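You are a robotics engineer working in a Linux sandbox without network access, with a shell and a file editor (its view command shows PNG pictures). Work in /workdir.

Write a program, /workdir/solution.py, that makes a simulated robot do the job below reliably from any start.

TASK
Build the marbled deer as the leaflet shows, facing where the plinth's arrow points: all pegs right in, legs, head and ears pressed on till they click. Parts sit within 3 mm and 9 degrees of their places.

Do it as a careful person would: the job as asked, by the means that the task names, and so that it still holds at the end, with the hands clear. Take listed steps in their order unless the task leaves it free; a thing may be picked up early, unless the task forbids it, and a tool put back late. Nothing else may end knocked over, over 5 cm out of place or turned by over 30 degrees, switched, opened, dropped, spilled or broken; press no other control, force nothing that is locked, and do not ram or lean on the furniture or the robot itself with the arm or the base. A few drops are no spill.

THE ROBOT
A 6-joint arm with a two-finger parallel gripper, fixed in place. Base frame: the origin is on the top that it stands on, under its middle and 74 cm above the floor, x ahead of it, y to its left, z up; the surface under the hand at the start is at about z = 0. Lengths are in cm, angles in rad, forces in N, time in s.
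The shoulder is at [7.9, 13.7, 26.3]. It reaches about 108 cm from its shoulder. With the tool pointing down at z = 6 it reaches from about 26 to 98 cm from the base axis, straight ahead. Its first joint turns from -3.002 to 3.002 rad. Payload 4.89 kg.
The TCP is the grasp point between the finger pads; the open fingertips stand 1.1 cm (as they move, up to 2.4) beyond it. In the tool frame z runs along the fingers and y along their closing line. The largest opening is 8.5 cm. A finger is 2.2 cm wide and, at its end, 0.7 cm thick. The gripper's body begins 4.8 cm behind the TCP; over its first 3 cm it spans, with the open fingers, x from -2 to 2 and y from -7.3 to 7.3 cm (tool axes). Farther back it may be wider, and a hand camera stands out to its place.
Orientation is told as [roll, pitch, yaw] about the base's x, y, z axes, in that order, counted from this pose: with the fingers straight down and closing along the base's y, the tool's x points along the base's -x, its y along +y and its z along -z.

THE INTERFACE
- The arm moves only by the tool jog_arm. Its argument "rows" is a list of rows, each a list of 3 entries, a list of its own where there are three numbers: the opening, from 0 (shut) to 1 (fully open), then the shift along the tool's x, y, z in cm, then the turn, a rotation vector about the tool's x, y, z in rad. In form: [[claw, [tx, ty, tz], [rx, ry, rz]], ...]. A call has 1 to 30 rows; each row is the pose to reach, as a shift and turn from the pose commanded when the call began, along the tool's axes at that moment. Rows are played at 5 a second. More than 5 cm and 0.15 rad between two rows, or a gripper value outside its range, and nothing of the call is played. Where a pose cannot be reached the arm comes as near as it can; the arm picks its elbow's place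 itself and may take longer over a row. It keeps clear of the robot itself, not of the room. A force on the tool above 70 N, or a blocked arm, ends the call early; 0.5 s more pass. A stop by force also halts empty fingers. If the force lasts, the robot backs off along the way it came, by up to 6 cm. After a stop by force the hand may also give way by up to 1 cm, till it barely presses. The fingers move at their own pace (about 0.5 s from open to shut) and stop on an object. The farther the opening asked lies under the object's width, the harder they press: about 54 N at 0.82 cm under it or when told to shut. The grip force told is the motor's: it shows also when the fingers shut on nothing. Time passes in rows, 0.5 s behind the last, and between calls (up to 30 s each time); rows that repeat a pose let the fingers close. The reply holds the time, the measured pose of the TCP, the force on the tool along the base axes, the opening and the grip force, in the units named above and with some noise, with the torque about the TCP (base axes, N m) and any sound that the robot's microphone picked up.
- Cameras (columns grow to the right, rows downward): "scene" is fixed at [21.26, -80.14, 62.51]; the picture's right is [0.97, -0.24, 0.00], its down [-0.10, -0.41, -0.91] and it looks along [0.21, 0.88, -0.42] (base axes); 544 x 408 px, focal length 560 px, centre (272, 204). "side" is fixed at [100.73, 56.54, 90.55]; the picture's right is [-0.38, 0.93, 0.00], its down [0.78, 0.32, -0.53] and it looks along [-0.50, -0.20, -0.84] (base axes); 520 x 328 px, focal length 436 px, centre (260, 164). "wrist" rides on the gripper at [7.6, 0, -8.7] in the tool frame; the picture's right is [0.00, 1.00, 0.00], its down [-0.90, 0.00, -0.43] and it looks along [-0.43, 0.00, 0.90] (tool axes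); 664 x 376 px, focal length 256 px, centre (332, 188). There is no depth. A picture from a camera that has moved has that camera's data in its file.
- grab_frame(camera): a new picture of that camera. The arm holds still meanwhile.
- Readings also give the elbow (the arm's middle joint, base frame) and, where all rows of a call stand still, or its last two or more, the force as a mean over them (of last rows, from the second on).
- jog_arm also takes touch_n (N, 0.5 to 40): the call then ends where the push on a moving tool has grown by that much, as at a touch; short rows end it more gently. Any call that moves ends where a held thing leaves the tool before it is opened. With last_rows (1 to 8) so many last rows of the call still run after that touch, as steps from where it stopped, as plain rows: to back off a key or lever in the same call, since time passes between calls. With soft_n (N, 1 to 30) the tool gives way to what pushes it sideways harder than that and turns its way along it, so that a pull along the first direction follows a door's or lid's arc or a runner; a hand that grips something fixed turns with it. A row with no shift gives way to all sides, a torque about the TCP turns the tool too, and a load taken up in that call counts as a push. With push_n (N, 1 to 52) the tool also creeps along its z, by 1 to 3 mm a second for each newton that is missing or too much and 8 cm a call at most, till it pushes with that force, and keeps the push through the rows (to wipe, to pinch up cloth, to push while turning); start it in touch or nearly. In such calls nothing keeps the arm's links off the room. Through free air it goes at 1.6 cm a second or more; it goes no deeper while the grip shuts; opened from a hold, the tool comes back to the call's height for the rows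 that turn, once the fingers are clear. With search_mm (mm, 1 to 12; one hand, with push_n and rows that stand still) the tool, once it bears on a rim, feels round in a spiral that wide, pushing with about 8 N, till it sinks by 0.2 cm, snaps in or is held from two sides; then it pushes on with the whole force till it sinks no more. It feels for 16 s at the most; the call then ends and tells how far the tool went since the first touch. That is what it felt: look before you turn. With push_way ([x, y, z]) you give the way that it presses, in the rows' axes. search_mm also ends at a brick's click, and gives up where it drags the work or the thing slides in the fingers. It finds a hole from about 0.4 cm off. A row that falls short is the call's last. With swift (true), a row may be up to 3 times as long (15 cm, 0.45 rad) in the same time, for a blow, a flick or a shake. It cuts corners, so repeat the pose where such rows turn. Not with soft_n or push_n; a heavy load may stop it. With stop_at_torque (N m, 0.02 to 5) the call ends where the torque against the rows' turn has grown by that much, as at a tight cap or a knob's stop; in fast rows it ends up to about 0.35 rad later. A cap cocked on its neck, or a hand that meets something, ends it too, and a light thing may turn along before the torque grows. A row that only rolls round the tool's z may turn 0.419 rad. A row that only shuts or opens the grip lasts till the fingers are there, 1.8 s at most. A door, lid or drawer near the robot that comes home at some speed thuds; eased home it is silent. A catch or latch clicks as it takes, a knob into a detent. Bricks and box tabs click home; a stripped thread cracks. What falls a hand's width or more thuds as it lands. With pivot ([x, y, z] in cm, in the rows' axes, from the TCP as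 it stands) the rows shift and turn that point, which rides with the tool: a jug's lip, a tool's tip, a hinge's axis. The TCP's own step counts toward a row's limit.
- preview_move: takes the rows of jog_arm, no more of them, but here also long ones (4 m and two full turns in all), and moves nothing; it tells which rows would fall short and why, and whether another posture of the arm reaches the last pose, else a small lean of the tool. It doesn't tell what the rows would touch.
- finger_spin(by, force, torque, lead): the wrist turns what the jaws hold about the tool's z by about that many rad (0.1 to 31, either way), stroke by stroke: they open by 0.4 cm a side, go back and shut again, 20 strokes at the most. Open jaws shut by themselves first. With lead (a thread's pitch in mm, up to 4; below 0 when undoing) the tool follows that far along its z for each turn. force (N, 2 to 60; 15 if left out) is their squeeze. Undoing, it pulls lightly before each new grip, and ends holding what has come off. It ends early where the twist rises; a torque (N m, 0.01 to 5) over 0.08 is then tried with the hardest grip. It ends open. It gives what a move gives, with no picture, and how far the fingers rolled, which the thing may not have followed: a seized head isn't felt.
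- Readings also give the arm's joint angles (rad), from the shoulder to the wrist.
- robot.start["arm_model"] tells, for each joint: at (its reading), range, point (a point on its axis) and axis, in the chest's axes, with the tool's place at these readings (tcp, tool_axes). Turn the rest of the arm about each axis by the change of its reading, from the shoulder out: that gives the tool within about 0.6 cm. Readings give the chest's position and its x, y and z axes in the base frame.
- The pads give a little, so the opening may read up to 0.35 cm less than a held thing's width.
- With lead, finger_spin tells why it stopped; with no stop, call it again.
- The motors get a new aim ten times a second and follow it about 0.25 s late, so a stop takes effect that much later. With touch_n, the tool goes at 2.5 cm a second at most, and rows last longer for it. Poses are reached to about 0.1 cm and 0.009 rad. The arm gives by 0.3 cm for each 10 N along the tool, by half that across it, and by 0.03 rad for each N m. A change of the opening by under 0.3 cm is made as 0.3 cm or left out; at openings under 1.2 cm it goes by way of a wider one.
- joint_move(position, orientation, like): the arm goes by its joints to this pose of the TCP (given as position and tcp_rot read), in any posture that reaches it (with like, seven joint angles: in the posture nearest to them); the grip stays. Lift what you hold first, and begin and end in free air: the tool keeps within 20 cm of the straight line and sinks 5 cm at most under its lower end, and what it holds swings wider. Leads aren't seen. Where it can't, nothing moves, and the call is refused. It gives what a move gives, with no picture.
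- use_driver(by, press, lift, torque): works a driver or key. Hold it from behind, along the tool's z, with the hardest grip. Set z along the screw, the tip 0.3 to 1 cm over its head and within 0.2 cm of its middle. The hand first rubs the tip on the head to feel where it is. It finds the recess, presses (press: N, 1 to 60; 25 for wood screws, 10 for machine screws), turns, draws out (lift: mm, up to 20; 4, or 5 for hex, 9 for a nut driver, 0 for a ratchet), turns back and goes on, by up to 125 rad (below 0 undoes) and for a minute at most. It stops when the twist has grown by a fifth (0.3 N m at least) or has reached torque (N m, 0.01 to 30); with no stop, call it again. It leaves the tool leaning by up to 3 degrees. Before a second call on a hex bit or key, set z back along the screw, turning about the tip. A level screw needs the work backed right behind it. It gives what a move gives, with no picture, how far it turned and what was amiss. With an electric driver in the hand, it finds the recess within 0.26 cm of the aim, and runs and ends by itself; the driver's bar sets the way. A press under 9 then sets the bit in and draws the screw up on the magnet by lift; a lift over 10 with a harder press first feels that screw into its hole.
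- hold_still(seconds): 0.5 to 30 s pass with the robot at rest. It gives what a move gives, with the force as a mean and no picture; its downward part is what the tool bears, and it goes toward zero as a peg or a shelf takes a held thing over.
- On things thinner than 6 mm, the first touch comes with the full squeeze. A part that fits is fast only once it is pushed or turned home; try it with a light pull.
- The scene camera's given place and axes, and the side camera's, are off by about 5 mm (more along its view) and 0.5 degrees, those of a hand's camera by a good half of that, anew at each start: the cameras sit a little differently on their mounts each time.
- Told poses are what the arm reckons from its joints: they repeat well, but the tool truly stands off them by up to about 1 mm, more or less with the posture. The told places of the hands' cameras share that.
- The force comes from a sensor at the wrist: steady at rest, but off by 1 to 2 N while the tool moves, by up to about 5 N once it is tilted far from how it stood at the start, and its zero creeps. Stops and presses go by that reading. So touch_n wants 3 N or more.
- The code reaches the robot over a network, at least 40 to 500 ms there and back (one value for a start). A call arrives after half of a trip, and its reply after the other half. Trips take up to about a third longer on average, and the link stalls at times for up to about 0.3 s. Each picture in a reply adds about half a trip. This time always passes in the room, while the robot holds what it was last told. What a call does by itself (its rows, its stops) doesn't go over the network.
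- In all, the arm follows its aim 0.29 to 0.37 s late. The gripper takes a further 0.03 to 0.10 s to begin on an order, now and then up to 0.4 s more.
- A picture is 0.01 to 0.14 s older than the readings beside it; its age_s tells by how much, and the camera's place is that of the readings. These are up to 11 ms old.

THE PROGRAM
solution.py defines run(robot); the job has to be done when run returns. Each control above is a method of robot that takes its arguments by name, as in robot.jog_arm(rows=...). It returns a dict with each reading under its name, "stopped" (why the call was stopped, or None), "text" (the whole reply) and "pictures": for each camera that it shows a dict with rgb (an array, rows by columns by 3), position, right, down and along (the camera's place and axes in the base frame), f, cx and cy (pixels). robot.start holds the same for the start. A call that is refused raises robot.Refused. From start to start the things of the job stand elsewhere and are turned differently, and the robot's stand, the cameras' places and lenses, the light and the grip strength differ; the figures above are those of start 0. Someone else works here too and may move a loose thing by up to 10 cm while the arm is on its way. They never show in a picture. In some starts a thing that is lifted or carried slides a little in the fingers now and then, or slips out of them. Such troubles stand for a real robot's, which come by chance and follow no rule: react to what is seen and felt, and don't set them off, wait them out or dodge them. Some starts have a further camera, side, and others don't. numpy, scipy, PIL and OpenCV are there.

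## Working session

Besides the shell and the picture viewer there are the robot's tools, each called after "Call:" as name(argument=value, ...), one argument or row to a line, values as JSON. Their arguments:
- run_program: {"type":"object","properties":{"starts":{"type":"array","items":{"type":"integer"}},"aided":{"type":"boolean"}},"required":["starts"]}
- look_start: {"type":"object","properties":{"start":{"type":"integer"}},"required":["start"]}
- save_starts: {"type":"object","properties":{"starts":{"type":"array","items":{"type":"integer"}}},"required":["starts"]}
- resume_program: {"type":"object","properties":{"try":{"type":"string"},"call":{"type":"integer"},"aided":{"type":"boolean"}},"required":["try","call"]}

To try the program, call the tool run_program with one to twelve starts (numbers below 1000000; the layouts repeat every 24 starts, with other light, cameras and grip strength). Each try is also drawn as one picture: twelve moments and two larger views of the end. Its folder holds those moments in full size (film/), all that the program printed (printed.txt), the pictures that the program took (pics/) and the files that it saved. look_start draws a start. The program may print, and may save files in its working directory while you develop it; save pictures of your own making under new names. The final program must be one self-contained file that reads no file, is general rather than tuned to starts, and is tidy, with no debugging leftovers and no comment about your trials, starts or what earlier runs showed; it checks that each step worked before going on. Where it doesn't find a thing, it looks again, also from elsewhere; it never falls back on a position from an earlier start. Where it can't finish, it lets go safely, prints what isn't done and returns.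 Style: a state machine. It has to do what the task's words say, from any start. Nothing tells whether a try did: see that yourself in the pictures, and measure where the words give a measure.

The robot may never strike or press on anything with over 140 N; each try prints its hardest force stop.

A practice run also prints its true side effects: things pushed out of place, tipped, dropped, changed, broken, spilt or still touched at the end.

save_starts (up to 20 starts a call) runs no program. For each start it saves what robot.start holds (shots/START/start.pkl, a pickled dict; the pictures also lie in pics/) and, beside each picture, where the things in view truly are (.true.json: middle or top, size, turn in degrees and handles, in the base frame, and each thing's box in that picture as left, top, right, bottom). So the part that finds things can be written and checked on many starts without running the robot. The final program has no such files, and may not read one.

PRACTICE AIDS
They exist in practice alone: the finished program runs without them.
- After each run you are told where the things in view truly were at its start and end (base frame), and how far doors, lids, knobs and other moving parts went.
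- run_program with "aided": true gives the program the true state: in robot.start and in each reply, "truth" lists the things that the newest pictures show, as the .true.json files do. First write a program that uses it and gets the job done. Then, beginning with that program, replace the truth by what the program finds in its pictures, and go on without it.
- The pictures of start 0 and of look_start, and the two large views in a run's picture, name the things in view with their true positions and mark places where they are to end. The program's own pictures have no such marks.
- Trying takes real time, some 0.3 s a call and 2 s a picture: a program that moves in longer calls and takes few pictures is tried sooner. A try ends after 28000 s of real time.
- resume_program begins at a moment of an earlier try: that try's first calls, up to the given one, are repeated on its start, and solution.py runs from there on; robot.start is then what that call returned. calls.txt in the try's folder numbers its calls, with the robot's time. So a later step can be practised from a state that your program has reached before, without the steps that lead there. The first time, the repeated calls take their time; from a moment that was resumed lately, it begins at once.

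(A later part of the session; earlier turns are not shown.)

```bash
cd /workdir/dev/src; cat head.py a_geometry.py b_parts.py
```

```text
"""Builds the marbled deer on its plinth. Lengths are in cm, angles in rad, forces in N."""
import copy
import itertools
from collections import namedtuple
from functools import cached_property, lru_cache

import cv2
import numpy as np
from scipy.sparse.csgraph import dijkstra
from scipy.spatial.transform import Rotation

# ---------------------------------------------------------------- frames

X, Y, Z = np.eye(3)


def unit(v):
    v = np.asarray(v, float)
    return v / np.linalg.norm(v, axis=-1, keepdims=True)


def turn(vector):
    return Rotation.from_rotvec(vector).as_matrix()


def frame(place=(0, 0, 0), axes=None):
    """A rigid transform, from a place and a rotation matrix or rotation vector."""
    T = np.eye(4)
    T[:3, 3] = place
    if axes is not None:
        T[:3, :3] = axes if np.ndim(axes) == 2 else turn(axes)
    return T


def inverse(T):
    return frame(-T[:3, :3].T @ T[:3, 3], T[:3, :3].T)


def carry(T, points):
    return np.asarray(points, float) @ T[:3, :3].T + T[:3, 3]


def shifted(T, by):
    return frame(T[:3, 3] + by, T[:3, :3])


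def twist(A, B):
    """Shift and rotation vector that lead from A to B, along A's axes."""
    D = inverse(A) @ B
    return np.r_[D[:3, 3], Rotation.from_matrix(D[:3, :3]).as_rotvec()]


def apart(A, B):
    """Distance and angle between two poses."""
    d = twist(A, B)
    return np.linalg.norm(d[:3]), np.linalg.norm(d[3:])


def heading(v):
    return np.arctan2(v[1], v[0])


# ---------------------------------------------------------------- convex solids

def directions(rings, around):
    up = np.linspace(-np.pi / 2, np.pi / 2, rings + 2)[1:-1, None]
    a = np.arange(around) * 2 * np.pi / around
    d = np.stack(np.broadcast_arrays(np.cos(up) * np.cos(a), np.cos(up) * np.sin(a), np.sin(up)), -1)
    return np.r_[d.reshape(-1, 3), [Z, -Z]]


BOX_FACES = np.r_[np.eye(3), -np.eye(3)]
ROUND_FACES = directions(7, 16)


class Solid:
    """A convex piece of one colour: its points, the planes that bound it, and its sharp edges.

    A line is (start, end, normal, normal) and shows where both its faces look at the camera.
    """

    def __init__(self, points, colour, faces=ROUND_FACES, lines=()):
        self.points, self.colour, self.faces = np.asarray(points, float), colour, faces
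        self.lines = np.asarray(lines, float).reshape(-1, 4, 3)
        self.offsets = (self.points @ faces.T).max(0)
        self.middle = (self.points.min(0) + self.points.max(0)) / 2
        self.radius = np.linalg.norm(self.points - self.middle, axis=1).max()

    def at(self, place=(0, 0, 0), axes=None):
        return self.moved(frame(place, axes))

    def moved(self, T):
        other = copy.copy(self)
        R = T[:3, :3]
        other.points, other.middle, other.faces = carry(T, self.points), carry(T, self.middle), self.faces @ R.T
        other.offsets = self.offsets + other.faces @ T[:3, 3]
        other.lines = self.lines @ R.T
        other.lines[:, :2] += T[:3, 3]
        return other

    def gap(self, points):
        """How far the points lie outside at least."""
        return (points @ self.faces.T - self.offsets).max(-1)

    def entry(self, eye, rays, grow=0.0):
        """Where the lines eye + t * ray enter the solid (inf where they miss it)."""
        t = np.full(len(rays), np.inf)
        to = self.middle - eye
        along = rays @ to
        near = (along > 0) & (to @ to - along ** 2 / (rays ** 2).sum(1) < (self.radius + 2 * grow) ** 2)
        if near.any():
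            rate = rays[near] @ self.faces.T
            rate[np.abs(rate) < 1e-9] = 1e-9
            meet = (self.offsets + grow - self.faces @ eye) / rate
            first = np.where(rate < 0, meet, -np.inf).max(1)
            last = np.where(rate > 0, meet, np.inf).min(1)
            t[near] = np.where((first < last) & (last > 0), first, np.inf)
        return t


def ring(a, b, z, n=40):
    angle = np.arange(n) * 2 * np.pi / n
    return np.c_[a * np.cos(angle), b * np.sin(angle), np.full(n, float(z))]


def rim(points, normal):
    """The lines round a flat face of a rounded solid; the points run anticlockwise seen from +z."""
    ahead = np.roll(points, -1, 0)
    out = unit(np.cross(ahead - points, Z))
    return np.stack([points, ahead, out, np.broadcast_to(normal, out.shape)], 1)


def lathe(levels, colour, n=40, rims=()):
    """A solid through level ellipses (a, b, z); rims names the ends (0, -1) that have a sharp edge."""
    rings = [ring(a, b, z, n) for a, b, z in levels]
    lines = [rim(rings[i], Z if i else -Z) for i in rims]
    return Solid(np.concatenate(rings), colour, lines=np.concatenate(lines) if lines else ())


def blob(a, b, c, colour, power=2.0, low=-1.0, high=1.0, n=40, rims=()):
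    """An ellipsoid with a fuller profile along z, cut off at the shares low and high of c."""
    ends = np.arcsin(np.sign([low, high]) * np.minimum(np.abs([low, high]), 1) ** (power / 2))
    angle = np.linspace(*ends, n // 2 + 1)
    level = np.sign(angle) * np.abs(np.sin(angle)) ** (2 / power)
    width = np.abs(np.cos(angle)) ** (2 / power)
    return lathe(np.c_[a * width, b * width, c * level], colour, n, rims)


def rod(start, end, radius, colour):
    ball = directions(9, 16) * radius
    z = unit(np.subtract(end, start))
    x = unit(np.cross(Y, z))
    length = np.linalg.norm(np.subtract(end, start))
    points = np.r_[ball[ball[:, 2] < 1e-6], ball[ball[:, 2] > -1e-6] + length * Z]
    return Solid(points, colour).at(start, np.c_[x, np.cross(z, x), z])


def square(half, z=0.0, other=None):
    other = half if other is None else other
    return np.array([[half, -other, z], [half, other, z], [-half, other, z], [-half, -other, z]], float)


def box(low, high, colour):
    corners = np.array(np.meshgrid(*zip(low, high))).reshape(3, -1).T
    return Solid(corners, colour, BOX_FACES)


def peg(half, length, colour, chamfer=0.1, root=0.5):
    """A square peg along +z with a chamfered tip; it begins a little below z = 0."""
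    foot, neck, tip = square(half, -root), square(half, length - chamfer), square(half - chamfer, length)
    side = [X, Y, -X, -Y]
    lines = [[foot[i], neck[i], side[i], side[i - 1]] for i in range(4)]
    return Solid(np.r_[foot, neck, tip], colour, BOX_FACES, lines)


class Mark:
    """A closed outline on a surface: a socket's mouth or a coloured patch."""

    def __init__(self, points, normal, colour):
        self.points, self.normal, self.colour = np.asarray(points, float), unit(normal), colour

    def moved(self, T):
        return Mark(carry(T, self.points), T[:3, :3] @ self.normal, self.colour)


class Shape:
    """Solids and marks that move as one."""

    def __init__(self, solids=(), marks=()):
        self.solids, self.marks = list(solids), list(marks)

    def __add__(self, other):
        return Shape(self.solids + other.solids, self.marks + other.marks)

    def moved(self, T):
        return Shape([s.moved(T) for s in self.solids], [m.moved(T) for m in self.marks])

    @cached_property
    def points(self):
        return np.concatenate([s.points for s in self.solids])

    @cached_property
    def middle(self):
        return (self.points.min(0) + self.points.max(0)) / 2

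    @cached_property
    def radius(self):
        return np.linalg.norm(self.points - self.middle, axis=1).max()


def first_hit(solids, eye, rays, grow=0.0):
    t = np.full(len(rays), np.inf)
    for solid in solids:
        t = np.minimum(t, solid.entry(eye, rays, grow))
    return t
# ---------------------------------------------------------------- the parts
# Each is modelled as it stands in the deer: z up, its front toward -y.

def side_socket(size, middle, level, half, way):
    """The mouth of a level socket in a blob of this size (a, b, c, power) whose middle is at that height."""
    a, b, c, power = size
    across, deep = (a, b) if way[1] else (b, a)
    points = []
    for u, v in half * np.array([(1, -1), (1, 0), (1, 1), (0, 1), (-1, 1), (-1, 0), (-1, -1), (0, -1)]):
        full = (1 - abs((level + v - middle) / c) ** power) ** (2 / power)
        points.append(way * deep * np.sqrt(full - (u / across) ** 2) + np.cross(Z, way) * u + Z * (level + v))
    return Mark(points, way, "hole")


def soft_cylinder(radius, low, high, colour, edge=0.06):
    small = radius - edge
    return lathe([(small, small, low), (radius, radius, low + edge), (radius, radius, high - edge), (small, small, high)], colour, 24)


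def plinth_shape():
    disc = lathe([(6.49, 6.49, 0), (6.49, 6.49, 1.26), (6.11, 6.11, 1.64)], "black", 64)
    pegs = [peg(0.45, 1.56, "black", root=0).at((side * 2.1, 0, 1.64)) for side in (-1, 1)]
    return Shape([disc] + pegs, [Mark([[0, -5.94, 1.66], [1.34, -3.98, 1.66], [-1.34, -3.98, 1.66]], Z, "pink")])


def leg_shape():
    shin = blob(1.806, 2.013, 2.8, "blue", 4.24, -0.739, 0.822, rims=(0, -1)).at((0, 0, 2.07))
    pin = lathe([(0.5, 0.5, 4.37), (0.5, 0.5, 5.66), (0.4, 0.4, 5.76)], "white", 20)
    toes = [blob(0.76, 1.0, 0.7, "black", 4.7, -0.92, n=24).at((side * 0.68, -1.96, 0.645)) for side in (-1, 1)]
    return Shape([shin, pin] + toes, [Mark(square(0.464), -Z, "hole")])


def body_shape():
    size, middle = (4.11, 2.81, 4.0, 2.756), 2.88
    belly = ring(1.51, 1.243, 0, 16)
    belly = np.c_[belly[:, 0], -2.81 * np.sqrt(1 - (belly[:, 0] / 4.11) ** 2 - np.abs(belly[:, 1] / 4.0) ** 2.756), belly[:, 1] + 2.91]
    trunk = blob(*size[:3], "pink", size[3], -middle / size[2], n=48).at((0, 0, middle))
    sockets = [side_socket(size, middle, 2.19, 0.46, Y)] + [side_socket(size, middle, 4.29, 0.46, way) for way in (X, -X)]
    return Shape([trunk, peg(0.605, 2.55, "white").at((0, 0, 6.6))], sockets + [Mark(belly, -Y, "white")])


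def head_shape():
    size, middle = (4.505, 2.9, 3.52, 2.77), 3.16
    solids = [blob(*size[:3], "pink", size[3], -middle / size[2], n=48).at((0, 0, middle))]
    marks = [side_socket(size, middle, 2.4, 0.46, -Y)]
    for side in (-1, 1):
        for x, z in ((3.2, 6.515), (1.25, 6.77)):
            solids.append(soft_cylinder(0.835, z - 1.8, z, "pink", 0.08).at((side * x, 0, 0)))
            marks.append(Mark(square(0.364, z) + side * x * X, Z, "hole"))
        solids.append(blob(0.38, 0.295, 0.487, "black", n=16).at((side * 1.88, -2.523, 4.28)))
    return Shape(solids, marks)


def arm_shape():
    return Shape([blob(1.15, 1.293, 2.47, "blue", 2.97).at((0, 0, 2.783)),
                  peg(0.455, 1.556, "white").at((-1.1, 0, 3.973), -Y * np.pi / 2),
                  blob(0.885, 1.05, 0.776, "black", 3.13, -0.856, n=24).at((0, 0, 0.664))])


def muzzle_shape():
    return Shape([blob(1.796, 1.11, 1.356, "white", 2.87, -0.86).at((0, 0, 1.165)),
                  peg(0.455, 1.63, "white").at((0, 1.0, 1.17), -X * np.pi / 2),
                  blob(0.634, 0.372, 0.441, "black", n=24).at((0, -1.012, 1.567))])


def tail_shape():
    return Shape([blob(1.104, 1.259, 1.16, "white", 2.465, -0.673).at((0, 0, 0.781)),
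                  peg(0.455, 1.64, "white").at((0, -1.1, 0.973), X * np.pi / 2)])


def collar_shape():
    disc = lathe([(2.49, 2.49, 0), (2.49, 2.49, 0.55)], "teal", 48, rims=(0, -1))
    bell = blob(0.583, 0.583, 0.583, "gold", low=-0.7, n=24).at((0, -2.906, 0.42))
    return Shape([disc, bell], [Mark(square(0.626, 0.55), Z, "gap"), Mark(square(0.626), -Z, "gap")])


def leaf_frame(side):
    return frame((side * 1.195, 0, 1.715), side * 0.73 * Y)


def ear_shape(side):
    leaf = leaf_frame(side)
    patch = ring(0.537, 1.28, 0, 16)
    return Shape([blob(1.055, 0.61, 1.99, "blue").moved(leaf), peg(0.356, 1.13, "white", root=0).at(axes=X * np.pi),
                  soft_cylinder(0.653, 0, 0.68, "blue"), blob(0.6, 0.22, 1.35, "white", n=24).at((0, -0.45, 0.12)).moved(leaf)],
                 [Mark(np.c_[patch[:, 0], np.full(16, -0.515), patch[:, 1] + 0.25], -Y, "white").moved(leaf)])


def antler_shape():
    rods = [((0, 0.55), (0, 2.97), 0.482), ((0, 2.97), (1.217, 5.64), 0.492),
            ((0.05, 3.368), (2.018, 4.126), 0.409), ((0.643, 4.02), (-0.283, 5.642), 0.412)]
    solids = [rod((a[0], 0, a[1]), (b[0], 0, b[1]), radius, "gold") for a, b, radius in rods]
    return Shape([solids[0], peg(0.356, 1.2, "white", root=0).at(axes=X * np.pi), soft_cylinder(0.68, 0, 0.5, "gold")] + solids[1:])


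def block_shape():
    rails = [Solid(box((-12, front, 0), (12, back, top), "wood").points, "wood", BOX_FACES,
                   rim(np.array([[12, front, top], [12, back, top], [-12, back, top], [-12, front, top]]), Z))
             for front, back, top in ((-5.19, -1.19, 2.36), (1.32, 5.32, 1.96))]
    return Shape(rails, [Mark(ring(1.372, 1.372, 2.36, 24) + (side * 6, -3.19, 0), Z, "hole") for side in (-1, 1)])


def leaflet_shape():
    profile = [(-9.84, 0), (5.3, 26.1), (5.6, 25.9), (-9.3, 0)]
    faces = np.r_[BOX_FACES, [unit([0, -1, 0.58]), unit([0, 1, -0.58])]]
    return Shape([Solid([(x, y, z) for x in (-21, 21) for y, z in profile], "white", faces)])


SHAPES = {"plinth": plinth_shape(), "leg": leg_shape(), "body": body_shape(), "head": head_shape(), "arm": arm_shape(),
          "muzzle": muzzle_shape(), "tail": tail_shape(), "collar": collar_shape(), "left ear": ear_shape(1),
          "right ear": ear_shape(-1), "antler": antler_shape(), "block": block_shape(), "leaflet": leaflet_shape()}

# A step puts a part of that kind at its seat on the part of an earlier step. It goes in along way
# (the part's axes), for depth cm from where peg and socket meet; some parts click at the end.
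Step = namedtuple("Step", "name kind onto seat way depth clicks")
HALF_TURN = Z * np.pi
STEPS = [
    Step("left leg", "leg", "plinth", frame((2.1, 0, 1.64)), -Z, 1.56, True),
    Step("right leg", "leg", "plinth", frame((-2.1, 0, 1.64)), -Z, 1.56, True),
    Step("body", "body", "plinth", frame((0, 0, 6.01)), -Z, 1.39, False),
    Step("left arm", "arm", "body", frame((5.25, 0, 0.317)), -X, 1.45, False),
    Step("right arm", "arm", "body", frame((-5.25, 0, 0.317), HALF_TURN), -X, 1.45, False),
    Step("tail", "tail", "body", frame((0, 4.07, 1.217)), -Y, 1.48, False),
    Step("collar", "collar", "body", frame((0, 0, 6.85)), -Z, 2.3, False),
    Step("head", "head", "body", frame((0, 0, 7.42)), -Z, 1.73, True),
    Step("left ear", "left ear", "head", frame((3.2, 0, 6.515)), -Z, 1.13, True),
    Step("right ear", "right ear", "head", frame((-3.2, 0, 6.515)), -Z, 1.13, True),
    Step("left antler", "antler", "head", frame((1.25, 0, 6.77)), -Z, 1.2, False),
    Step("right antler", "antler", "head", frame((-1.25, 0, 6.77), HALF_TURN), -Z, 1.2, False),
    Step("muzzle", "muzzle", "head", frame((0, -4.0, 1.23)), Y, 1.52, False),
]
```

```bash
cd /workdir/dev/src; cat c_edges.py d_fit.py
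```

```text
# ---------------------------------------------------------------- pictures and edge fitting

def ramp(v, low, high):
    return np.clip((v - low) / (high - low), 0, 1)


def likeness(rgb, colour):
    """How much balanced pixels (the table is 1, 1, 1) look like a colour, from 0 to 1."""
    r, g, b = np.moveaxis(np.log(np.maximum(rgb, 0) + 0.06), -1, 0)
    light = rgb.mean(-1)
    if colour == "blue":
        return ramp(b - r, 0.12, 0.3) * ramp(g - r, -0.03, 0.06) * ramp(b - g, 0.0, 0.08)
    if colour == "pink":
        return ramp(r - g, 0.12, 0.28) * ramp(b - g, -0.1, 0.0) * ramp(r - b, 0.0, 0.08)
    if colour == "teal":
        return ramp(g - r, 0.25, 0.5) * ramp(g - b, -0.15, -0.03)
    if colour == "gold":
        return ramp(g - b, 0.45, 0.8) * ramp(r - g, 0.05, 0.18)
    if colour == "wood":
        return ramp(r - b, 0.2, 0.35) * ramp(g - b, 0.1, 0.2) * ramp(r - g, 0.03, 0.1) * ramp(g - b, 0.9, 0.6)
    tint = np.maximum(np.abs(r - g), np.abs(b - g))
    if colour == "white":
        return ramp(tint, 0.3, 0.15) * ramp(light, 0.3, 0.6)
    if colour == "black":
        return ramp(light, 0.85, 0.5) * ramp(tint, 0.55, 0.35)
    return ramp(rgb[..., 1], 0.9, 0.5)


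class Camera:
    """A camera's place on its holder, and how well that is known."""

    def __init__(self, mount):
        self.mount = mount


class View:
    """A picture with the pose of what holds the camera, and the solids that stand in its way."""

    def __init__(self, picture, holder, camera, screens=()):
        rgb = picture["rgb"].astype(np.float32)
        some = rgb[::4, ::4].reshape(-1, 3)
        plain = (np.ptp(some, axis=1) < 0.35 * some.max(1)) & (some.mean(1) > 60)
        self.grey = np.median(some[plain], 0) if plain.sum() > 200 else np.full(3, 128, np.float32)
        self.rgb = rgb / self.grey
        self.f, self.centre = picture["f"], np.array([picture["cx"], picture["cy"]]) - 0.5
        self.size = np.array(rgb.shape[1::-1])
        self.holder, self.camera, self.screens = holder, camera, list(screens)

    @property
    def pose(self):
        return self.holder @ self.camera.mount

    def pixels(self, local):
        return self.centre + self.f * local[..., :2] / np.maximum(local[..., 2:], 0.5)

    def project(self, points):
        return self.pixels(carry(inverse(self.pose), points))

    def rays(self, pixels):
        flat = (np.asarray(pixels, float) - self.centre) / self.f
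        return np.concatenate([flat, np.ones_like(flat[..., :1])], -1) @ self.pose[:3, :3].T

    def on_level(self, pixels, z):
        eye, rays = self.pose[:3, 3], self.rays(pixels)
        return eye + rays * (z - eye[2]) / np.minimum(rays[..., 2:], -0.02)

    def inside(self, pixels, border=3):
        return ((pixels >= border) & (pixels <= self.size - 1 - border)).all(-1)

    def sample(self, pixels):
        where = np.asarray(pixels, np.float32)
        flat = where.reshape(len(where), -1, 2)
        got = cv2.remap(self.rgb, flat, None, cv2.INTER_CUBIC, borderMode=cv2.BORDER_REPLICATE)
        return got.reshape(where.shape[:-1] + (3,))


Edges = namedtuple("Edges", "points pixels normals colours crease source")


def outline(shape, T, view, screens=(), spacing=2.0):
    """Points along the edges of a shape at pose T that the view should show."""
    to_camera = inverse(view.pose) @ T
    eye = inverse(to_camera)[:3, 3]
    pieces = []
    for i, solid in enumerate(shape.solids):
        local = carry(to_camera, solid.points)
        if local[:, 2].min() < 1.0:
            continue
        order = cv2.convexHull(view.pixels(local).astype(np.float32), returnPoints=False).ravel()
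        loop = solid.points[order]
        pieces.append((loop, np.roll(loop, -1, 0), solid.colour, i, False, 0, order))
        if len(solid.lines):
            sight = unit(eye - solid.lines[:, 0])[:, None]
            shown = np.flatnonzero(((solid.lines[:, 2:] * sight).sum(-1) > 0.15).all(1))
            if len(shown):
                pieces.append((solid.lines[shown, 0], solid.lines[shown, 1], solid.colour, i, True, 1, shown))
    for i, mark in enumerate(shape.marks):
        if unit(eye - mark.points.mean(0)) @ mark.normal > 0.3:
            order = np.arange(len(mark.points))
            if cv2.contourArea(view.pixels(carry(to_camera, mark.points)).astype(np.float32), True) < 0:
                order = order[::-1]
            loop = mark.points[order]
            pieces.append((loop, np.roll(loop, -1, 0), mark.colour, -1 - i, False, 2, order))
    found = []
    for start, end, colour, owner, crease, kind, order in pieces:
        step = view.pixels(carry(to_camera, end)) - view.pixels(carry(to_camera, start))
        length = np.linalg.norm(step, axis=1) + 1e-9
        total = np.cumsum(length)
        at = np.arange(spacing / 2, total[-1], max(spacing, total[-1] / 250))
        k = np.searchsorted(total, at)
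        share = 1 - (total[k] - at) / length[k]
        n = len(at)
        found.append((start[k] + (end[k] - start[k]) * share[:, None], step[k, ::-1] * [1, -1] / length[k, None],
                      np.full(n, colour, "U6"), np.full(n, owner), np.full(n, crease),
                      np.c_[np.full(n, kind), np.full(n, owner), order[k], np.roll(order, -1)[k], share]))
    if not found:
        return Edges(np.zeros((0, 3)), np.zeros((0, 2)), np.zeros((0, 2)), np.zeros(0, "U6"), np.zeros(0, bool), np.zeros((0, 5)))
    points, normals, colours, owners, crease, source = (np.concatenate(c) for c in zip(*found))
    pixels = view.pixels(carry(to_camera, points))
    keep = view.inside(pixels)
    rays = points - eye
    reach = np.linalg.norm(rays, axis=1)
    for i, solid in enumerate(shape.solids):
        depth = (1 - solid.entry(eye, rays)) * reach
        keep &= (owners == i) | (depth < np.where(owners < 0, 0.6, 0.0))
    world = carry(T, points)
    eye = view.pose[:3, 3]
    keep &= first_hit(list(screens) + view.screens, eye, world - eye, 0.12) > 1 - 0.15 / reach
    return Edges(points[keep], pixels[keep], normals[keep], colours[keep], crease[keep], source[keep])


CONTRAST = np.array([[0.3, 0.59, 0.11], [0.7, -0.7, 0.0], [-0.3, -0.3, 0.6]], np.float32).T


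def find_edges(view, edges, window):
    """For each edge point, the offset of the picture's edge along its normal, and how sure that is."""
    n = len(edges.pixels)
    if not n:
        return np.zeros(0), np.zeros(0)
    steps = np.arange(-2 * round(2 * window) - 6, 2 * round(2 * window) + 7) / 2
    along = edges.normals[:, ::-1] * [1, -1]
    line = edges.pixels[:, None] + steps[:, None] * edges.normals[:, None]
    rgb = sum(view.sample(line + side * along[:, None]) for side in (-0.8, 0, 0.8)) / 3
    change = (rgb[:, 4:-2] + rgb[:, 5:-1] / 2 - rgb[:, 2:-4] - rgb[:, 1:-5] / 2) @ CONTRAST / 2
    inner, outer = rgb[:, :-6], rgb[:, 6:]
    slope = np.linalg.norm(change, axis=-1)
    strength = slope / (0.25 + (inner + outer).mean(-1) / 2)
    fits = np.ones_like(strength)
    for colour in set(edges.colours):
        rows = (edges.colours == colour) & ~edges.crease
        fits[rows] = 0.15 + 0.85 * likeness(inner[rows], colour)
        if colour == "hole":
            fits[rows] *= change[rows, :, 0] > 0
        elif colour != "white":
            fits[rows] *= 1 - 0.5 * likeness(outer[rows], colour)
    offsets = steps[3:-3]
    peak = np.zeros_like(strength, bool)
    peak[:, 1:-1] = (slope[:, 1:-1] >= slope[:, :-2]) & (slope[:, 1:-1] > slope[:, 2:])
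    sure = peak * fits * strength ** 2 / (strength ** 2 + 0.035 ** 2)
    best = (sure * (0.1 + np.minimum(strength, 0.2)) * np.exp(-0.5 * (offsets / window) ** 2)).argmax(1)
    best = np.clip(best, 1, len(offsets) - 2)
    row = np.arange(n)
    before, here, after = (slope[row, best + k] for k in (-1, 0, 1))
    fine = np.clip((after - before) / np.maximum(2 * here - before - after, 1e-6) / 4, -0.25, 0.25)
    return offsets[best] + fine, sure[row, best] * np.where(edges.crease, 0.4, 1.0)


def pixel_gradient(view, local, normals):
    """How a point's pixel moves along the normal as the point moves along the camera's axes."""
    flat = (normals * local[:, :2]).sum(1, keepdims=True) / local[:, 2:]
    return np.c_[normals, -flat] * view.f / local[:, 2:]
Fit = namedtuple("Fit", "pose score spread seen")
WIDE, NEAR, FINE = (8, 6, 4, 3, 2, 1.5, 1, 1), (4, 3, 2, 1.5, 1, 1), (2, 1.5, 1, 1)
EDGE_NOISE, VIEW_NOISE = 1.0, 0.015


def weights(offsets, sure, window):
    return sure / (1 + (offsets / (0.3 + 0.4 * window)) ** 2) ** 2 / EDGE_NOISE ** 2


def drop_unknowns(H, g, spreads):
    """Takes the last unknowns, which have these spreads about zero, out of normal equations."""
    n = len(g) - len(spreads)
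    gain = H[:n, n:] @ np.linalg.inv(H[n:, n:] + np.diag(1 / np.square(spreads)))
    return H[:n, :n] - gain @ H[n:, :n], g[:n] - gain @ g[n:]


def fit(shape, start, views, spread, windows=NEAR, screens=(), axes=np.eye(3), prior=None, pivot=None, spacing=2.0):
    """The pose at which the shape's edges lie best on those of the pictures.

    spread tells how far it may be from prior: three shifts of the pivot and three turns, along axes.
    The score is the share of the edges that the pictures bear out.
    """
    prior = start if prior is None else prior
    pivot = shape.middle if pivot is None else pivot
    T, hold = start, 1 / np.square(spread)
    for window in windows:
        centre = carry(T, pivot)
        H, g, hits, seen = np.zeros((7, 7)), np.zeros(7), 0.0, 0.0
        for view in views:
            edges = outline(shape, T, view, screens, spacing * (1.5 if window > 2 else 1))
            if len(edges.points) < 4:
                continue
            offsets, sure = find_edges(view, edges, window)
            world, pose = carry(T, edges.points), view.pose
            slope = pixel_gradient(view, carry(inverse(pose), world), edges.normals) @ pose[:3, :3].T
            swell = np.where(edges.crease, 0.0, 1.0)
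            J = np.c_[slope @ axes, np.cross(world - centre, slope) @ axes, swell, slope]
            w = weights(offsets, sure, window)
            dH, dg = drop_unknowns(J.T @ (J * w[:, None]), J.T @ (w * offsets), [VIEW_NOISE if len(views) > 1 else 1e-4] * 3)
            H, g = H + dH, g + dg
            hits += (ramp(sure, 0.1, 0.4) * ramp(np.abs(offsets), 1.5, 0.7))[~edges.crease].sum()
            seen += swell.sum()
        H, g = drop_unknowns(H, g, [0.15])
        back = np.r_[(carry(prior, pivot) - centre) @ axes, Rotation.from_matrix(prior[:3, :3] @ T[:3, :3].T).as_rotvec() @ axes]
        H = H + np.diag(hold)
        change = np.linalg.solve(H, g + hold * back)
        R = turn(axes @ change[3:])
        T = frame(centre + axes @ change[:3] - R @ centre, R) @ T
    return Fit(T, hits / max(seen, 1), np.sqrt(np.diag(np.linalg.inv(H))), seen)


def calibrate(camera, targets, windows):
    """Finds the camera's true place on the hand. targets: [shape, pose, views, spread of the pose]."""
    for window in windows:
        H, g, back = np.diag([4.0] * 3 + [1e4] * 3), np.zeros(6), []
        for shape, T, views, spread in targets:
            A, b = np.zeros((12, 12)), np.zeros(12)
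            for view in views:
                edges = outline(shape, T, view)
                offsets, sure = find_edges(view, edges, window)
                C = inverse(view.pose) @ T
                local = carry(C, edges.points)
                slope = pixel_gradient(view, local, edges.normals)
                own = slope @ C[:3, :3]
                J = np.c_[-slope, -np.cross(local, slope), own, np.cross(edges.points, own), slope]
                w = weights(offsets, sure, window)
                dA, db = drop_unknowns(J.T @ (J * w[:, None]), J.T @ (w * offsets), [VIEW_NOISE] * 3)
                A, b = A + dA, b + db
            dH, dg = drop_unknowns(A, b, spread)
            H, g = H + dH, g + dg
            back.append((A[6:, 6:] + np.diag(1 / np.square(spread)), A[6:, :6], b[6:]))
        change = np.linalg.solve(H, g)
        camera.mount = camera.mount @ frame(change[:3], change[3:])
        for target, (own, mixed, b) in zip(targets, back):
            step = np.linalg.solve(own, b - mixed @ change)
            target[1] = target[1] @ frame(step[:3], step[3:])
```

```bash
cd /workdir/dev/src; cat e_arm.py f_hand.py g_grasps.py
```

```text
# ---------------------------------------------------------------- the arm's shape and reach

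BASE = np.array([6.0, 0.0, 26.3])
UPPER_ARM, FOREARM, SIDE_STEP, WRIST_LINK, HAND_LENGTH = 42.5, 39.2, 13.4, 10.0, 24.2
JOINT_LOW = np.array([-2.9, -1.55, 0.2, -1.05, 0.33, -3.0])
JOINT_HIGH = np.array([2.9, 1.9, 2.78, 4.65, 2.8, 3.0])
HAND_DOWN = np.diag([-1.0, 1.0, -1.0])
FLANGE = np.array([[-1.0, 0, 0], [0, 0, 1], [0, 1, 0]])
FULL_WIDTH = 8.5
STAND = [box((-21, -20, 0), (16.5, 14.5, 10.2), "black"), box((-19.5, -19, 0), (-12.5, -12, 150), "black")]


def about(axis, angles):
    return turn(np.asarray(angles)[..., None] * axis)


def joints(T):
    """Joint angles (elbow up) for one or many hand poses; NaN where it is out of reach."""
    R = T[..., :3, :3]
    wrist = T[..., :3, 3] - HAND_LENGTH * R[..., 2] - BASE
    with np.errstate(invalid="ignore"):
        out = np.sqrt(wrist[..., 0] ** 2 + wrist[..., 1] ** 2 - SIDE_STEP ** 2)
        q1 = np.arctan2(wrist[..., 1], wrist[..., 0]) - np.arctan2(SIDE_STEP, np.nan_to_num(out))
        R = about(Z, -q1) @ R
        q5 = np.arccos(np.clip(R[..., 1, 2], -1, 1))
        pitch = np.arctan2(-R[..., 0, 2], -R[..., 2, 2])
        x, z = out - WRIST_LINK * np.cos(pitch), wrist[..., 2] + WRIST_LINK * np.sin(pitch)
        q3 = np.arccos((x * x + z * z - UPPER_ARM ** 2 - FOREARM ** 2) / (2 * UPPER_ARM * FOREARM))
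    q2 = np.arctan2(x, z) - np.arctan2(FOREARM * np.sin(q3), UPPER_ARM + FOREARM * np.cos(q3))
    roll = about(X, q5) @ about(Y, -pitch) @ R @ FLANGE.T
    return np.stack([q1, q2, q3, q2 + q3 - pitch, q5, np.arctan2(roll[..., 0, 2], roll[..., 0, 0])], -1)


def links(q):
    """For rows of joint angles: hand poses, and shoulder, elbow (two sides) and the three wrist points."""
    swing, pitch = about(Z, q[:, 0]), about(Y, q[:, 1] + q[:, 2] - q[:, 3])
    elbow = about(Y, q[:, 1]) @ (UPPER_ARM * Z)
    wrist = elbow + about(Y, q[:, 1] + q[:, 2]) @ (FOREARM * Z)
    side = SIDE_STEP * Y
    points = np.stack([side + 0 * elbow, elbow + side, elbow, wrist, wrist + side, wrist + side + pitch @ (WRIST_LINK * X)], 1)
    points = BASE + points @ swing.transpose(0, 2, 1)
    T = np.tile(np.eye(4), (len(q), 1, 1))
    T[:, :3, :3] = swing @ pitch @ about(X, -q[:, 4]) @ about(Y, q[:, 5]) @ FLANGE
    T[:, :3, 3] = points[:, 5] + HAND_LENGTH * T[:, :3, 2]
    return T, points


def tip_reach(width):
    """How far the fingertips stand beyond the TCP: they swing forward as they close."""
    return np.sqrt(5.75 ** 2 - (width / 2 - 0.57) ** 2) - 3.3


@lru_cache(None)
def finger_balls(width):
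    """Balls (x, y, z, radius) that fill the two pads, and those that fill the rest of the hand."""
    tip, half = tip_reach(width), width / 2
    pad = [(x * (0.8 if z < 0.5 else 1), half + 0.35, tip - z, 0.35) for x in (-0.75, 0, 0.75) for z in (0.35, 0.9, 1.6, 2.4, 3.3)]
    rest = [(0, half + 0.7, tip - 1.3, 0.5), (0, half + 0.95, tip - 2.3, 0.75), (0, half + 1.4, tip - 3.5, 1.1), (0, half + 2.3, tip - 5.1, 1.2)]
    for share in (0, 0.4, 0.8):
        y, z = (1 - share) * np.array([half + 0.75, tip - 4.45]) + share * np.array([1.3, -7.75])
        rest += [(x, y, z, 0.75) for x in (-1.25, 0, 1.25)]
    rest += [(0, half / 2 + 3.6, tip / 2 - 7.4, 1.7), (0, 2.0, -6.9, 2.0), (0, 2.4, -9.2, 2.7)]
    pad, rest = (np.r_[balls, np.array(balls) * [1, -1, 1, 1]] for balls in (pad, rest))
    body = [(0, 0, -6.9, 2.1), (8.1, 0, -9.7, 2.4), (5.5, 0, -11.2, 1.3), (-4.5, 0, -9.6, 2.8)]
    return pad, np.r_[rest, body, [(0, 0, z, 4.4) for z in (-12.5, -15.5, -18.5, -21.5)]]


def hand_balls(width):
    return np.concatenate(finger_balls(round(width, 1)))


def pad_shape(width):
    tip, solids = tip_reach(width) + 0.12, []
    for side in (-1, 1):
        inner, outer = side * (width / 2 + 0.034), side * (width / 2 + 0.7)
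        corners = ((1.09, tip - 3.73), (1.09, tip - 0.56), (0.97, tip - 0.17), (0.69, tip))
        lines = [[(1.09, inner, tip - 0.56), (1.09, inner, tip - 3.73), X, -side * Y], [(1.09, outer, tip - 0.56), (1.09, outer, tip - 3.73), X, X],
                 [(1.09, inner, tip - 3.73), (1.09, outer, tip - 3.73), X, X]]
        points = [(u * x, y, z) for u in (-1, 1) for y in (inner, outer) for x, z in corners]
        solids.append(Solid(points, "black", BOX_FACES, lines).at((-0.04, 0, 0)))
    return Shape(solids)


def finger_screens(width):
    """What the hand hides from its own camera."""
    tip = tip_reach(width)
    back = [(0.8, 0.7, 0.3), (0.8, 1.1, 0.7), (1.4, 2.1, 3.0), (1.4, 0.1, 3.7), (2.0, 3.3, 5.0), (2.0, 0.0, 4.2), (2.0, 3.3, 7.0), (2.0, 0.0, 7.0)]
    backs = [Solid([(u * x, side * (width / 2 + y), tip - z) for u in (-1, 1) for x, y, z in back], "black") for side in (-1, 1)]
    return pad_shape(width).solids + backs + [box((-3, -7.3, -9), (3.3, 7.3, -5.0), "black")]


def segment_gap(points, start, end):
    start, step = start[:, None], (end - start)[:, None]
    share = np.clip(((points - start) * step).sum(-1) / (step * step).sum(-1), 0, 1)
    return np.linalg.norm(points - start - share[..., None] * step, axis=-1)


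def ball_gaps(centres, radii, solids, enough=4.0):
    """The least gap between each row of balls and the solids or the table."""
    least = np.minimum((centres[..., 2] - radii).min(1), enough)
    low, high = centres.min((0, 1)) - radii.max() - enough, centres.max((0, 1)) + radii.max() + enough
    for solid in solids:
        if (solid.middle + solid.radius < low).any() or (solid.middle - solid.radius > high).any():
            continue
        row, ball = np.nonzero(((centres - solid.middle) ** 2).sum(-1) < (solid.radius + radii + enough) ** 2)
        np.minimum.at(least, row, solid.gap(centres[row, ball]) - radii[ball])
    return least


def placed_balls(poses, balls):
    return balls[:, :3] @ poses[:, :3, :3].transpose(0, 2, 1) + poses[:, None, :3, 3]


def posture_margin(q):
    """How far, in cm, rows of joint angles keep the arm off itself; very low beyond the joints' ranges."""
    valid = ((q >= JOINT_LOW) & (q <= JOINT_HIGH)).all(1)
    T, p = links(np.nan_to_num(q))
    hand = np.array([(0, 0, 0, 5.0), (0, 0, -7, 6.5), (8.1, 0, -9.7, 2.5), (0, 0, -13, 4.4), (0, 0, -19, 4.4)])
    centres = np.concatenate([placed_balls(T, hand), p[:, 4:]], 1)
    radii = np.r_[hand[:, 3], 5.5, 5.5]
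    foot = np.broadcast_to(BASE, p[:, 0].shape)
    gaps = [segment_gap(centres, p[:, 0], p[:, 1]) - radii - 8.0, segment_gap(centres, foot * [1, 1, 0.3], foot) - radii - 9.0,
            segment_gap(centres[:, :5], p[:, 2], p[:, 3]) - radii[:5] - 5.5]
    return np.where(valid, np.concatenate(gaps, 1).min(1), -99.0)


def clearance(poses, balls, solids):
    """For hand poses: the least gap to the solids, with the arm's gaps counted 1.5 cm short."""
    poses = np.asarray(poses).reshape(-1, 4, 4)
    q = joints(poses)
    gap = np.minimum(posture_margin(q), 4.0)
    some = np.flatnonzero(gap > -50)
    if len(some):
        p = links(q[some])[1]
        chain = np.concatenate([np.linspace(p[:, a], p[:, b], n, axis=1) for a, b, n in ((0, 1, 6), (2, 3, 8), (3, 4, 3), (4, 5, 3))], 1)
        chain = np.concatenate([chain, 1.4 * p[:, 5:] - 0.4 * p[:, 4:5], 1.3 * p[:, 3:4] - 0.3 * p[:, 4:5]], 1)
        radii = np.r_[[8.0] * 6, [6.0] * 8, [5.6] * 6, 4.6, 5.0] + 1.5
        gap[some] = np.min([gap[some], ball_gaps(chain[:, 2:], radii[2:], solids + STAND),
                            ball_gaps(placed_balls(poses[some], balls), balls[:, 3], solids + STAND)], 0)
    return gap


def straight(A, B, length=2.0, angle=0.1):
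    """Poses on the straight way from A to B, without A."""
    d = twist(A, B)
    n = int(np.ceil(max(np.linalg.norm(d[:3]) / length, np.linalg.norm(d[3:]) / angle, 1e-6)))
    return [A @ frame(d[:3] * k / n, d[3:] * k / n) for k in range(1, n + 1)]


def by_joints(A, B):
    """Poses on the way from A to B on which the joints turn evenly and the height changes evenly."""
    qa, qb = joints(A), joints(B)
    n = int(max(apart(A, B)[0] / 2.5, np.abs(qb - qa).max() / 0.08)) + 1
    poses = links(np.linspace(qa, qb, n + 1)[1:])[0]
    poses[:, :3, 3] = np.linspace(polar(A[:3, 3]), polar(B[:3, 3]), n + 1)[1:]
    radius, bearing = poses[:, 0, 3].copy(), poses[:, 1, 3].copy()
    poses[:, 0, 3], poses[:, 1, 3] = BASE[0] + radius * np.cos(bearing), radius * np.sin(bearing)
    return list(poses)


def polar(p):
    return np.array([np.hypot(p[0] - BASE[0], p[1]), np.arctan2(p[1], p[0] - BASE[0]), p[2]])


def upright(T, height):
    """The hand pointing straight down over T, at that height, with its roll kept."""
    z = T[:3, 2]
    axis = np.cross(z, -Z)
    R = turn(axis / max(np.linalg.norm(axis), 1e-9) * np.arccos(np.clip(-z[2], -1, 1))) @ T[:3, :3]
    return frame((T[0, 3], T[1, 3], height), R)


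def detours(T, count, chance):
    """Poses near T that a way may lead through: some above it, and some at random."""
    radius, bearing, height = polar(T[:3, 3])
    inward = np.array([np.cos(bearing), np.sin(bearing), 0]) * (np.clip(radius, 45, 70) - radius)
    poses = [T @ frame(-Z * back) for back in (3, 7)] + [shifted(T, Z * up) for up in (2, 5, 9, 14, 20, 28)]
    poses += [shifted(upright(T, height + up), inward * share) for up in (5, 12, 22, 34) for share in (0.4, 1)]
    for _ in range(count):
        shift = chance.uniform([-1, -1, -0.2], [1, 1, 1.6]) * chance.choice([6, 12, 22])
        start = T if chance.random() < 0.5 else upright(T, height)
        poses.append(frame(T[:3, 3] + shift, turn(chance.normal(0, 1, 3) * [0.15, 0.15, 0.7]) @ start[:3, :3]))
    return poses


def route(A, B, balls, solids, floor=0.0):
    """Poses that lead from A to B clear of everything and, away from the ends, above floor; or None."""
    end_gaps, ends = clearance([A, B], balls, solids), np.array([A[:3, 3], B[:3, 3]])

    def free(poses):
        places = np.array(poses)[:, None, :3, 3]
        needed = np.minimum((end_gaps - 0.2 + 0.25 * np.linalg.norm(places - ends, axis=2)).min(1), 2.0)
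        lowest = np.minimum((ends[:, 2] - 4 + np.linalg.norm((places - ends)[..., :2], axis=2)).min(1), floor)
        return (places[:, 0, 2] >= lowest) & (clearance(poses, balls, solids) >= needed)

    def leg(P, Q):
        distance, angle = apart(P, Q)
        poses = straight(P, Q) if angle < 0.6 and distance < 15 else by_joints(P, Q)
        smooth = (np.abs(np.diff(joints(np.array([P] + poses)), axis=0)) < 0.5).all()
        return poses if smooth and free(poses).all() else None

    if end_gaps.min() < -50:
        return None
    chance = np.random.default_rng(0)
    for count in (0, 25):
        nodes = detours(A, count, chance) + detours(B, count, chance)
        nodes = np.array([A, B] + list(itertools.compress(nodes, free(nodes))))
        q, places = joints(nodes), nodes[:, :3, 3]
        lengths = 2 + np.linalg.norm(places[:, None] - places, axis=2) + 8 * np.linalg.norm(q[:, None] - q, axis=2)
        legs = {}
        while len(legs) < 350:
            before = dijkstra(lengths, indices=1, return_predecessors=True)[1]
            if before[0] < 0:
                break
            poses, here = [], 0
            while here != 1:
                key = here, before[here]
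                if key not in legs:
                    legs[key] = leg(nodes[here], nodes[before[here]])
                if legs[key] is None:
                    lengths[key] = lengths[key[::-1]] = 0
                    break
                poses, here = poses + legs[key], before[here]
            else:
                return poses
    return None
# ---------------------------------------------------------------- driving the robot

class Trouble(Exception):
    """A step did not go as planned."""


def tool_pose(reading):
    return frame(reading["position"], Rotation.from_euler("xyz", reading["tcp_rot"]).as_matrix() @ HAND_DOWN)


def camera_pose(picture):
    u, _, v = np.linalg.svd(np.c_[picture["right"], picture["down"], picture["along"]])
    return frame(picture["position"], u @ v)


class Hand:
    """The robot's controls, in terms of hand poses in the base frame."""

    def __init__(self, robot):
        self.robot, self.reading = robot, robot.start
        self.pose = self.aim = tool_pose(robot.start)
        self.told_mount = inverse(self.pose) @ camera_pose(robot.start["pictures"]["wrist"])
        self.camera = Camera(self.told_mount.copy())
        self.opening = FULL_WIDTH
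        self.clicks = 0

    @property
    def width(self):
        return float(np.clip(self.reading["width"], 0, FULL_WIDTH))

    @property
    def force(self):
        return np.array(self.reading["force"])

    def note(self, reading):
        self.reading, self.pose = reading, tool_pose(reading)
        heard = reading["text"].partition("heard:")[2]
        self.clicks += "snap" in heard or "click" in heard

    def play(self, poses, rest=0, **options):
        """Goes through the poses and rests at the last; returns why it stopped early, or None."""
        poses = list(poses) + [poses[-1]] * rest
        while poses:
            rows, last = [], np.zeros(6)
            while poses and len(rows) < 30 and np.linalg.norm(last[3:]) < 1.5:
                goal = twist(self.aim, poses[0])
                n = int(np.ceil(max(np.linalg.norm(goal[:3] - last[:3]) / 4.8, np.linalg.norm(goal[3:] - last[3:]) / 0.145, 1e-6)))
                last = last + (goal - last) / n
                rows.append([self.opening / FULL_WIDTH, last[:3].tolist(), last[3:].tolist()])
                poses = poses[n == 1:]
            self.note(self.robot.jog_arm(rows=rows, **options))
            stopped = self.reading["stopped"] or ("out of reach" if "out of reach" in self.reading["text"] else None)
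            if stopped and "on the row's line" in stopped:
                way = self.aim[:3, :3] @ unit(last[:3])
                self.aim = shifted(self.aim, way * ((self.pose - self.aim)[:3, 3] @ way))
            elif stopped or "push_n" in options:
                self.aim = self.pose
            else:
                self.aim = self.aim @ frame(last[:3], last[3:])
            if stopped:
                return stopped
        return None

    def go(self, poses):
        """A move through free air."""
        stopped = self.play(poses)
        if stopped:
            raise Trouble(f"a move was cut short: {stopped}")
        if apart(self.aim, self.pose)[0] > 0.3:
            self.aim = self.pose

    def move(self, T, pace=2.0):
        self.go(straight(self.aim, T, pace))

    def settle(self, T, pace=1.0):
        """Goes to T and takes out what the arm falls short of it."""
        self.move(T, pace)
        distance, angle = apart(self.pose, T)
        if distance > 0.08 or angle > 0.012:
            self.go([T @ inverse(self.pose) @ self.aim])

    def feel(self, shift, force, pace):
        """Moves straight by the shift until it meets that force; returns whether it did."""
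        return self.play(straight(self.aim, shifted(self.aim, shift), pace), touch_n=force) is not None

    def rest(self):
        """The force on the tool as it stands still."""
        self.play([self.aim], rest=2)
        return np.array(self.reading.get("mean force", self.reading["force"]))

    def set_opening(self, width, gently=False):
        width = float(np.clip(width, 0, FULL_WIDTH))
        if gently:
            steps = np.linspace(self.opening, width, int(abs(width - self.opening) / 0.35) + 2)[1:]
            self.note(self.robot.jog_arm(rows=[[w / FULL_WIDTH, [0, 0, 0], [0, 0, 0]] for w in steps[-28:]]))
        self.opening = width
        self.play([self.aim], rest=1)

    def look(self):
        picture = self.robot.grab_frame(camera="wrist")["pictures"]["wrist"]
        self.pose = camera_pose(picture) @ inverse(self.told_mount)
        return View(picture, self.pose, self.camera, [s.moved(self.pose) for s in finger_screens(self.width)])

    def look_from(self, name):
        picture = self.robot.grab_frame(camera=name)["pictures"][name]
        return View(picture, camera_pose(picture), Camera(np.eye(4)))


def from_hand(view):
    """The same picture, with the hand's axes as the world."""
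    other, back = copy.copy(view), inverse(view.holder)
    other.holder, other.screens = np.eye(4), [s.moved(back) for s in view.screens]
    return other
# ---------------------------------------------------------------- grasps

# hand: the hand's pose in the part's axes; width: the part's width between the pads; centre: the point between them
Grasp = namedtuple("Grasp", "hand width centre cost")
PICK_PLAY, RELEASE_PLAY = 1.2, 0.8


def pinches(kind):
    """The ways to pinch a part: the point between the pads, the closing line, and a cost."""
    def round_z(point, angles, cost):
        return [(point, turn(Z * np.radians(a)) @ X, cost) for a in angles]

    if kind == "leg":
        return [((0, 0, 2.7), Y, 0), ((0, 0, 2.4), X, 0.5)] + round_z((0, 0, 2.7), (30, 60, 120, 150), 2)
    if kind == "body":
        return [((0, 0, 8.3), Y, 0), ((0, 0, 8.3), X, 0), ((0, 0, 3.2), Y, 1.5)]
    if kind == "head":
        return [((0, 0, 3.4), Y, 0)]
    if kind == "arm":
        return [((0, 0, 3.6), Y, 0), ((0, 0, 2.8), Y, 1)] + round_z((0, 0, 2.1), (0, 20, 40, 140, 160), 2) + round_z((0, 0, 2.8), (70, 110), 2)
    if kind == "muzzle":
        return [((0, 0, 1.2), X, 0), ((0, 0, 1.2), Z, 1)]
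    if kind == "tail":
        return [((0, 0, 0.85), X, 0), ((0, 0, 0.95), Z, 1)]
    if kind == "collar":
        return [((0, 0, 0.28), X, 0)] + round_z((0, 0, 0.28), (25, 50, 130, 155), 0.5)
    if kind == "antler":
        return [((0.55, 0, 4.5), Y, 0), ((0, 0, 1.9), X, 1), ((0, 0, 1.9), Y, 1)]
    leaf = leaf_frame(1 if kind == "left ear" else -1)
    across = [leaf[:3, :3] @ turn(Z * roll) @ X for roll in (0, -0.17, 0.17)]
    return [(carry(leaf, (0, 0, 0.1)), line, cost) for line, cost in zip([Y] + across, (0, 0.3, 0.5, 0.5))]


@lru_cache(None)
def grasps(kind):
    """Every grasp of a part in which only the pads touch it."""
    shape, found = SHAPES[kind], []
    for centre, line, cost in pinches(kind):
        centre = np.array(centre, float)
        held = min(shape.solids, key=lambda solid: solid.gap(centre))
        reach = (held.points - centre) @ line
        width, centre = np.ptp(reach), centre + line * (reach.max() + reach.min()) / 2
        first = Z if abs(line[2]) < 0.5 else Y
        first = unit(first - line * (first @ line))
        pad, rest = finger_balls(round(width + 0.1, 1))
        for angle, sign, depth, aside in itertools.product(np.radians(np.arange(0, 360, 10)), (1, -1), (0.2, 0.45, 0.8, 1.2), (0, -0.35, 0.35, -0.65, 0.65)):
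            z = turn(line * angle) @ first
            x = np.cross(sign * line, z)
            T = frame(centre + z * (depth - tip_reach(width)) + x * aside, np.c_[x, sign * line, z])
            gaps = [min(solid.gap(carry(T, balls[:, :3])).__sub__(balls[:, 3]).min() for solid in shape.solids) for balls in (pad, rest)]
            if gaps[0] > -0.06 and gaps[1] > 0.1:
                found.append(Grasp(T, width, centre, cost + 0.9 * (1.2 - depth) ** 2 + 2.2 * aside ** 2))
    return found


def lean(poses):
    return np.arccos(np.clip(-poses[..., 2, 2], -1, 1))


def least_clearance(poses, moves, balls, solids, needed):
    """The least clearance of each pose over the moves; a pose is dropped once it has less than needed."""
    gap = np.full(len(poses), np.inf)
    for move in moves:
        some = np.flatnonzero(gap >= needed)
        if len(some):
            gap[some] = np.minimum(gap[some], clearance(move(poses[some]), balls, solids))
    return gap


def backed_off(distance):
    return lambda poses: poses @ frame(-Z * distance)


def offset_by(shift):
    return lambda poses: frame(shift) @ poses


def grasp_costs(options, part_pose, solids, play, moves, most_lean):
    """What it costs to hold a part at that pose with each grasp, having opened by play; inf where it can't be."""
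    hands = part_pose @ np.array([g.hand for g in options])
    widths = np.round([g.width for g in options], 1)
    gap = np.full(len(options), -1.0)
    for width in set(widths):
        some = np.flatnonzero((widths == width) & (lean(hands) < most_lean))
        opened = min(width + play, FULL_WIDTH)
        shut = least_clearance(hands[some], [backed_off(0)] + moves, hand_balls(width), solids, 0.08)
        gap[some] = shut
        some = some[shut >= 0.08]
        gap[some] = np.minimum(gap[some], least_clearance(hands[some], map(backed_off, (0, 1.2, 2.5, 4)), hand_balls(opened), solids, 0.08))
    q = np.nan_to_num(joints(hands))
    strain = 2 * ramp(q[:, 2], 0.6, 0.2) + ramp(np.abs(q[:, 4] - np.pi / 2), 0.9, 1.25) + ramp(np.abs(q[:, 5]), 2.8, 3.0)
    return np.where(gap >= 0.08, 1.2 * lean(hands) ** 2 + 1.5 * ramp(gap, 0.5, 0.0) ** 2 + strain, np.inf)


def pick_costs(options, pose, solids):
    return grasp_costs(options, pose, solids, PICK_PLAY, [offset_by(Z * 1.5), offset_by(Z * 3)], 1.05)


def seat_costs(options, pose, step, solids):
    out = -pose[:3, :3] @ step.way
    return grasp_costs(options, pose, solids, RELEASE_PLAY, [offset_by(out * (step.depth + d)) for d in (0, 2)], 1.65)


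def ranked(options, costs, most=None):
    """The grasps that can be, cheapest first, with their costs; of like grasps only the best."""
    best = {}
    for i in np.argsort(costs)[:np.isfinite(costs).sum()]:
        best.setdefault(options[i].hand[:3, :3].round(2).tobytes(), options[i]._replace(cost=costs[i]))
    return list(best.values())[:most]


def own_costs(options):
    return np.array([grasp.cost for grasp in options])


def direct_grasps(part, seat, step, solids):
    """The grasps with which a part can be picked and put straight at its seat."""
    options = grasps(part.kind)
    costs = own_costs(options) + pick_costs(options, part.pose, solids)
    some = np.flatnonzero(np.isfinite(costs))
    if len(some):
        costs[some] += seat_costs([options[i] for i in some], seat, step, solids)
    return ranked(options, costs)


def stopover(part, seat, step, spots, solids):
    """Where to set a part down for a new grasp: the cost, that pose, and the grasps that take it there."""
    options = grasps(part.kind)
    firsts = ranked(options, own_costs(options) + pick_costs(options, part.pose, solids), 120)
    seconds = ranked(options, own_costs(options) + seat_costs(options, seat, step, solids), 120)
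    best = (np.inf, None, [])
    if firsts and seconds:
        rests = resting_poses(part.kind)[:4]
        if part.pose[2, 2] < 0.99 and (part.shape.points @ part.pose[2, :3]).min() + part.pose[2, 3] < 0.3:
            rests = rests + [on_table(part.kind, part.pose[:3, :3])]
        for spot, rest, yaw in itertools.product(spots, rests, np.radians(np.arange(0, 360, 45))):
            pose = frame(spot, Z * yaw) @ rest
            there = own_costs(firsts) + pick_costs(firsts, pose, solids)
            if there.min() < best[0]:
                onward = min((own_costs(seconds) + pick_costs(seconds, pose, solids)).min(), 14 - 4 * pose[2, 2])
                if there.min() + onward < best[0]:
                    best = (there.min() + onward, pose, ranked(firsts, there))
    return best
```

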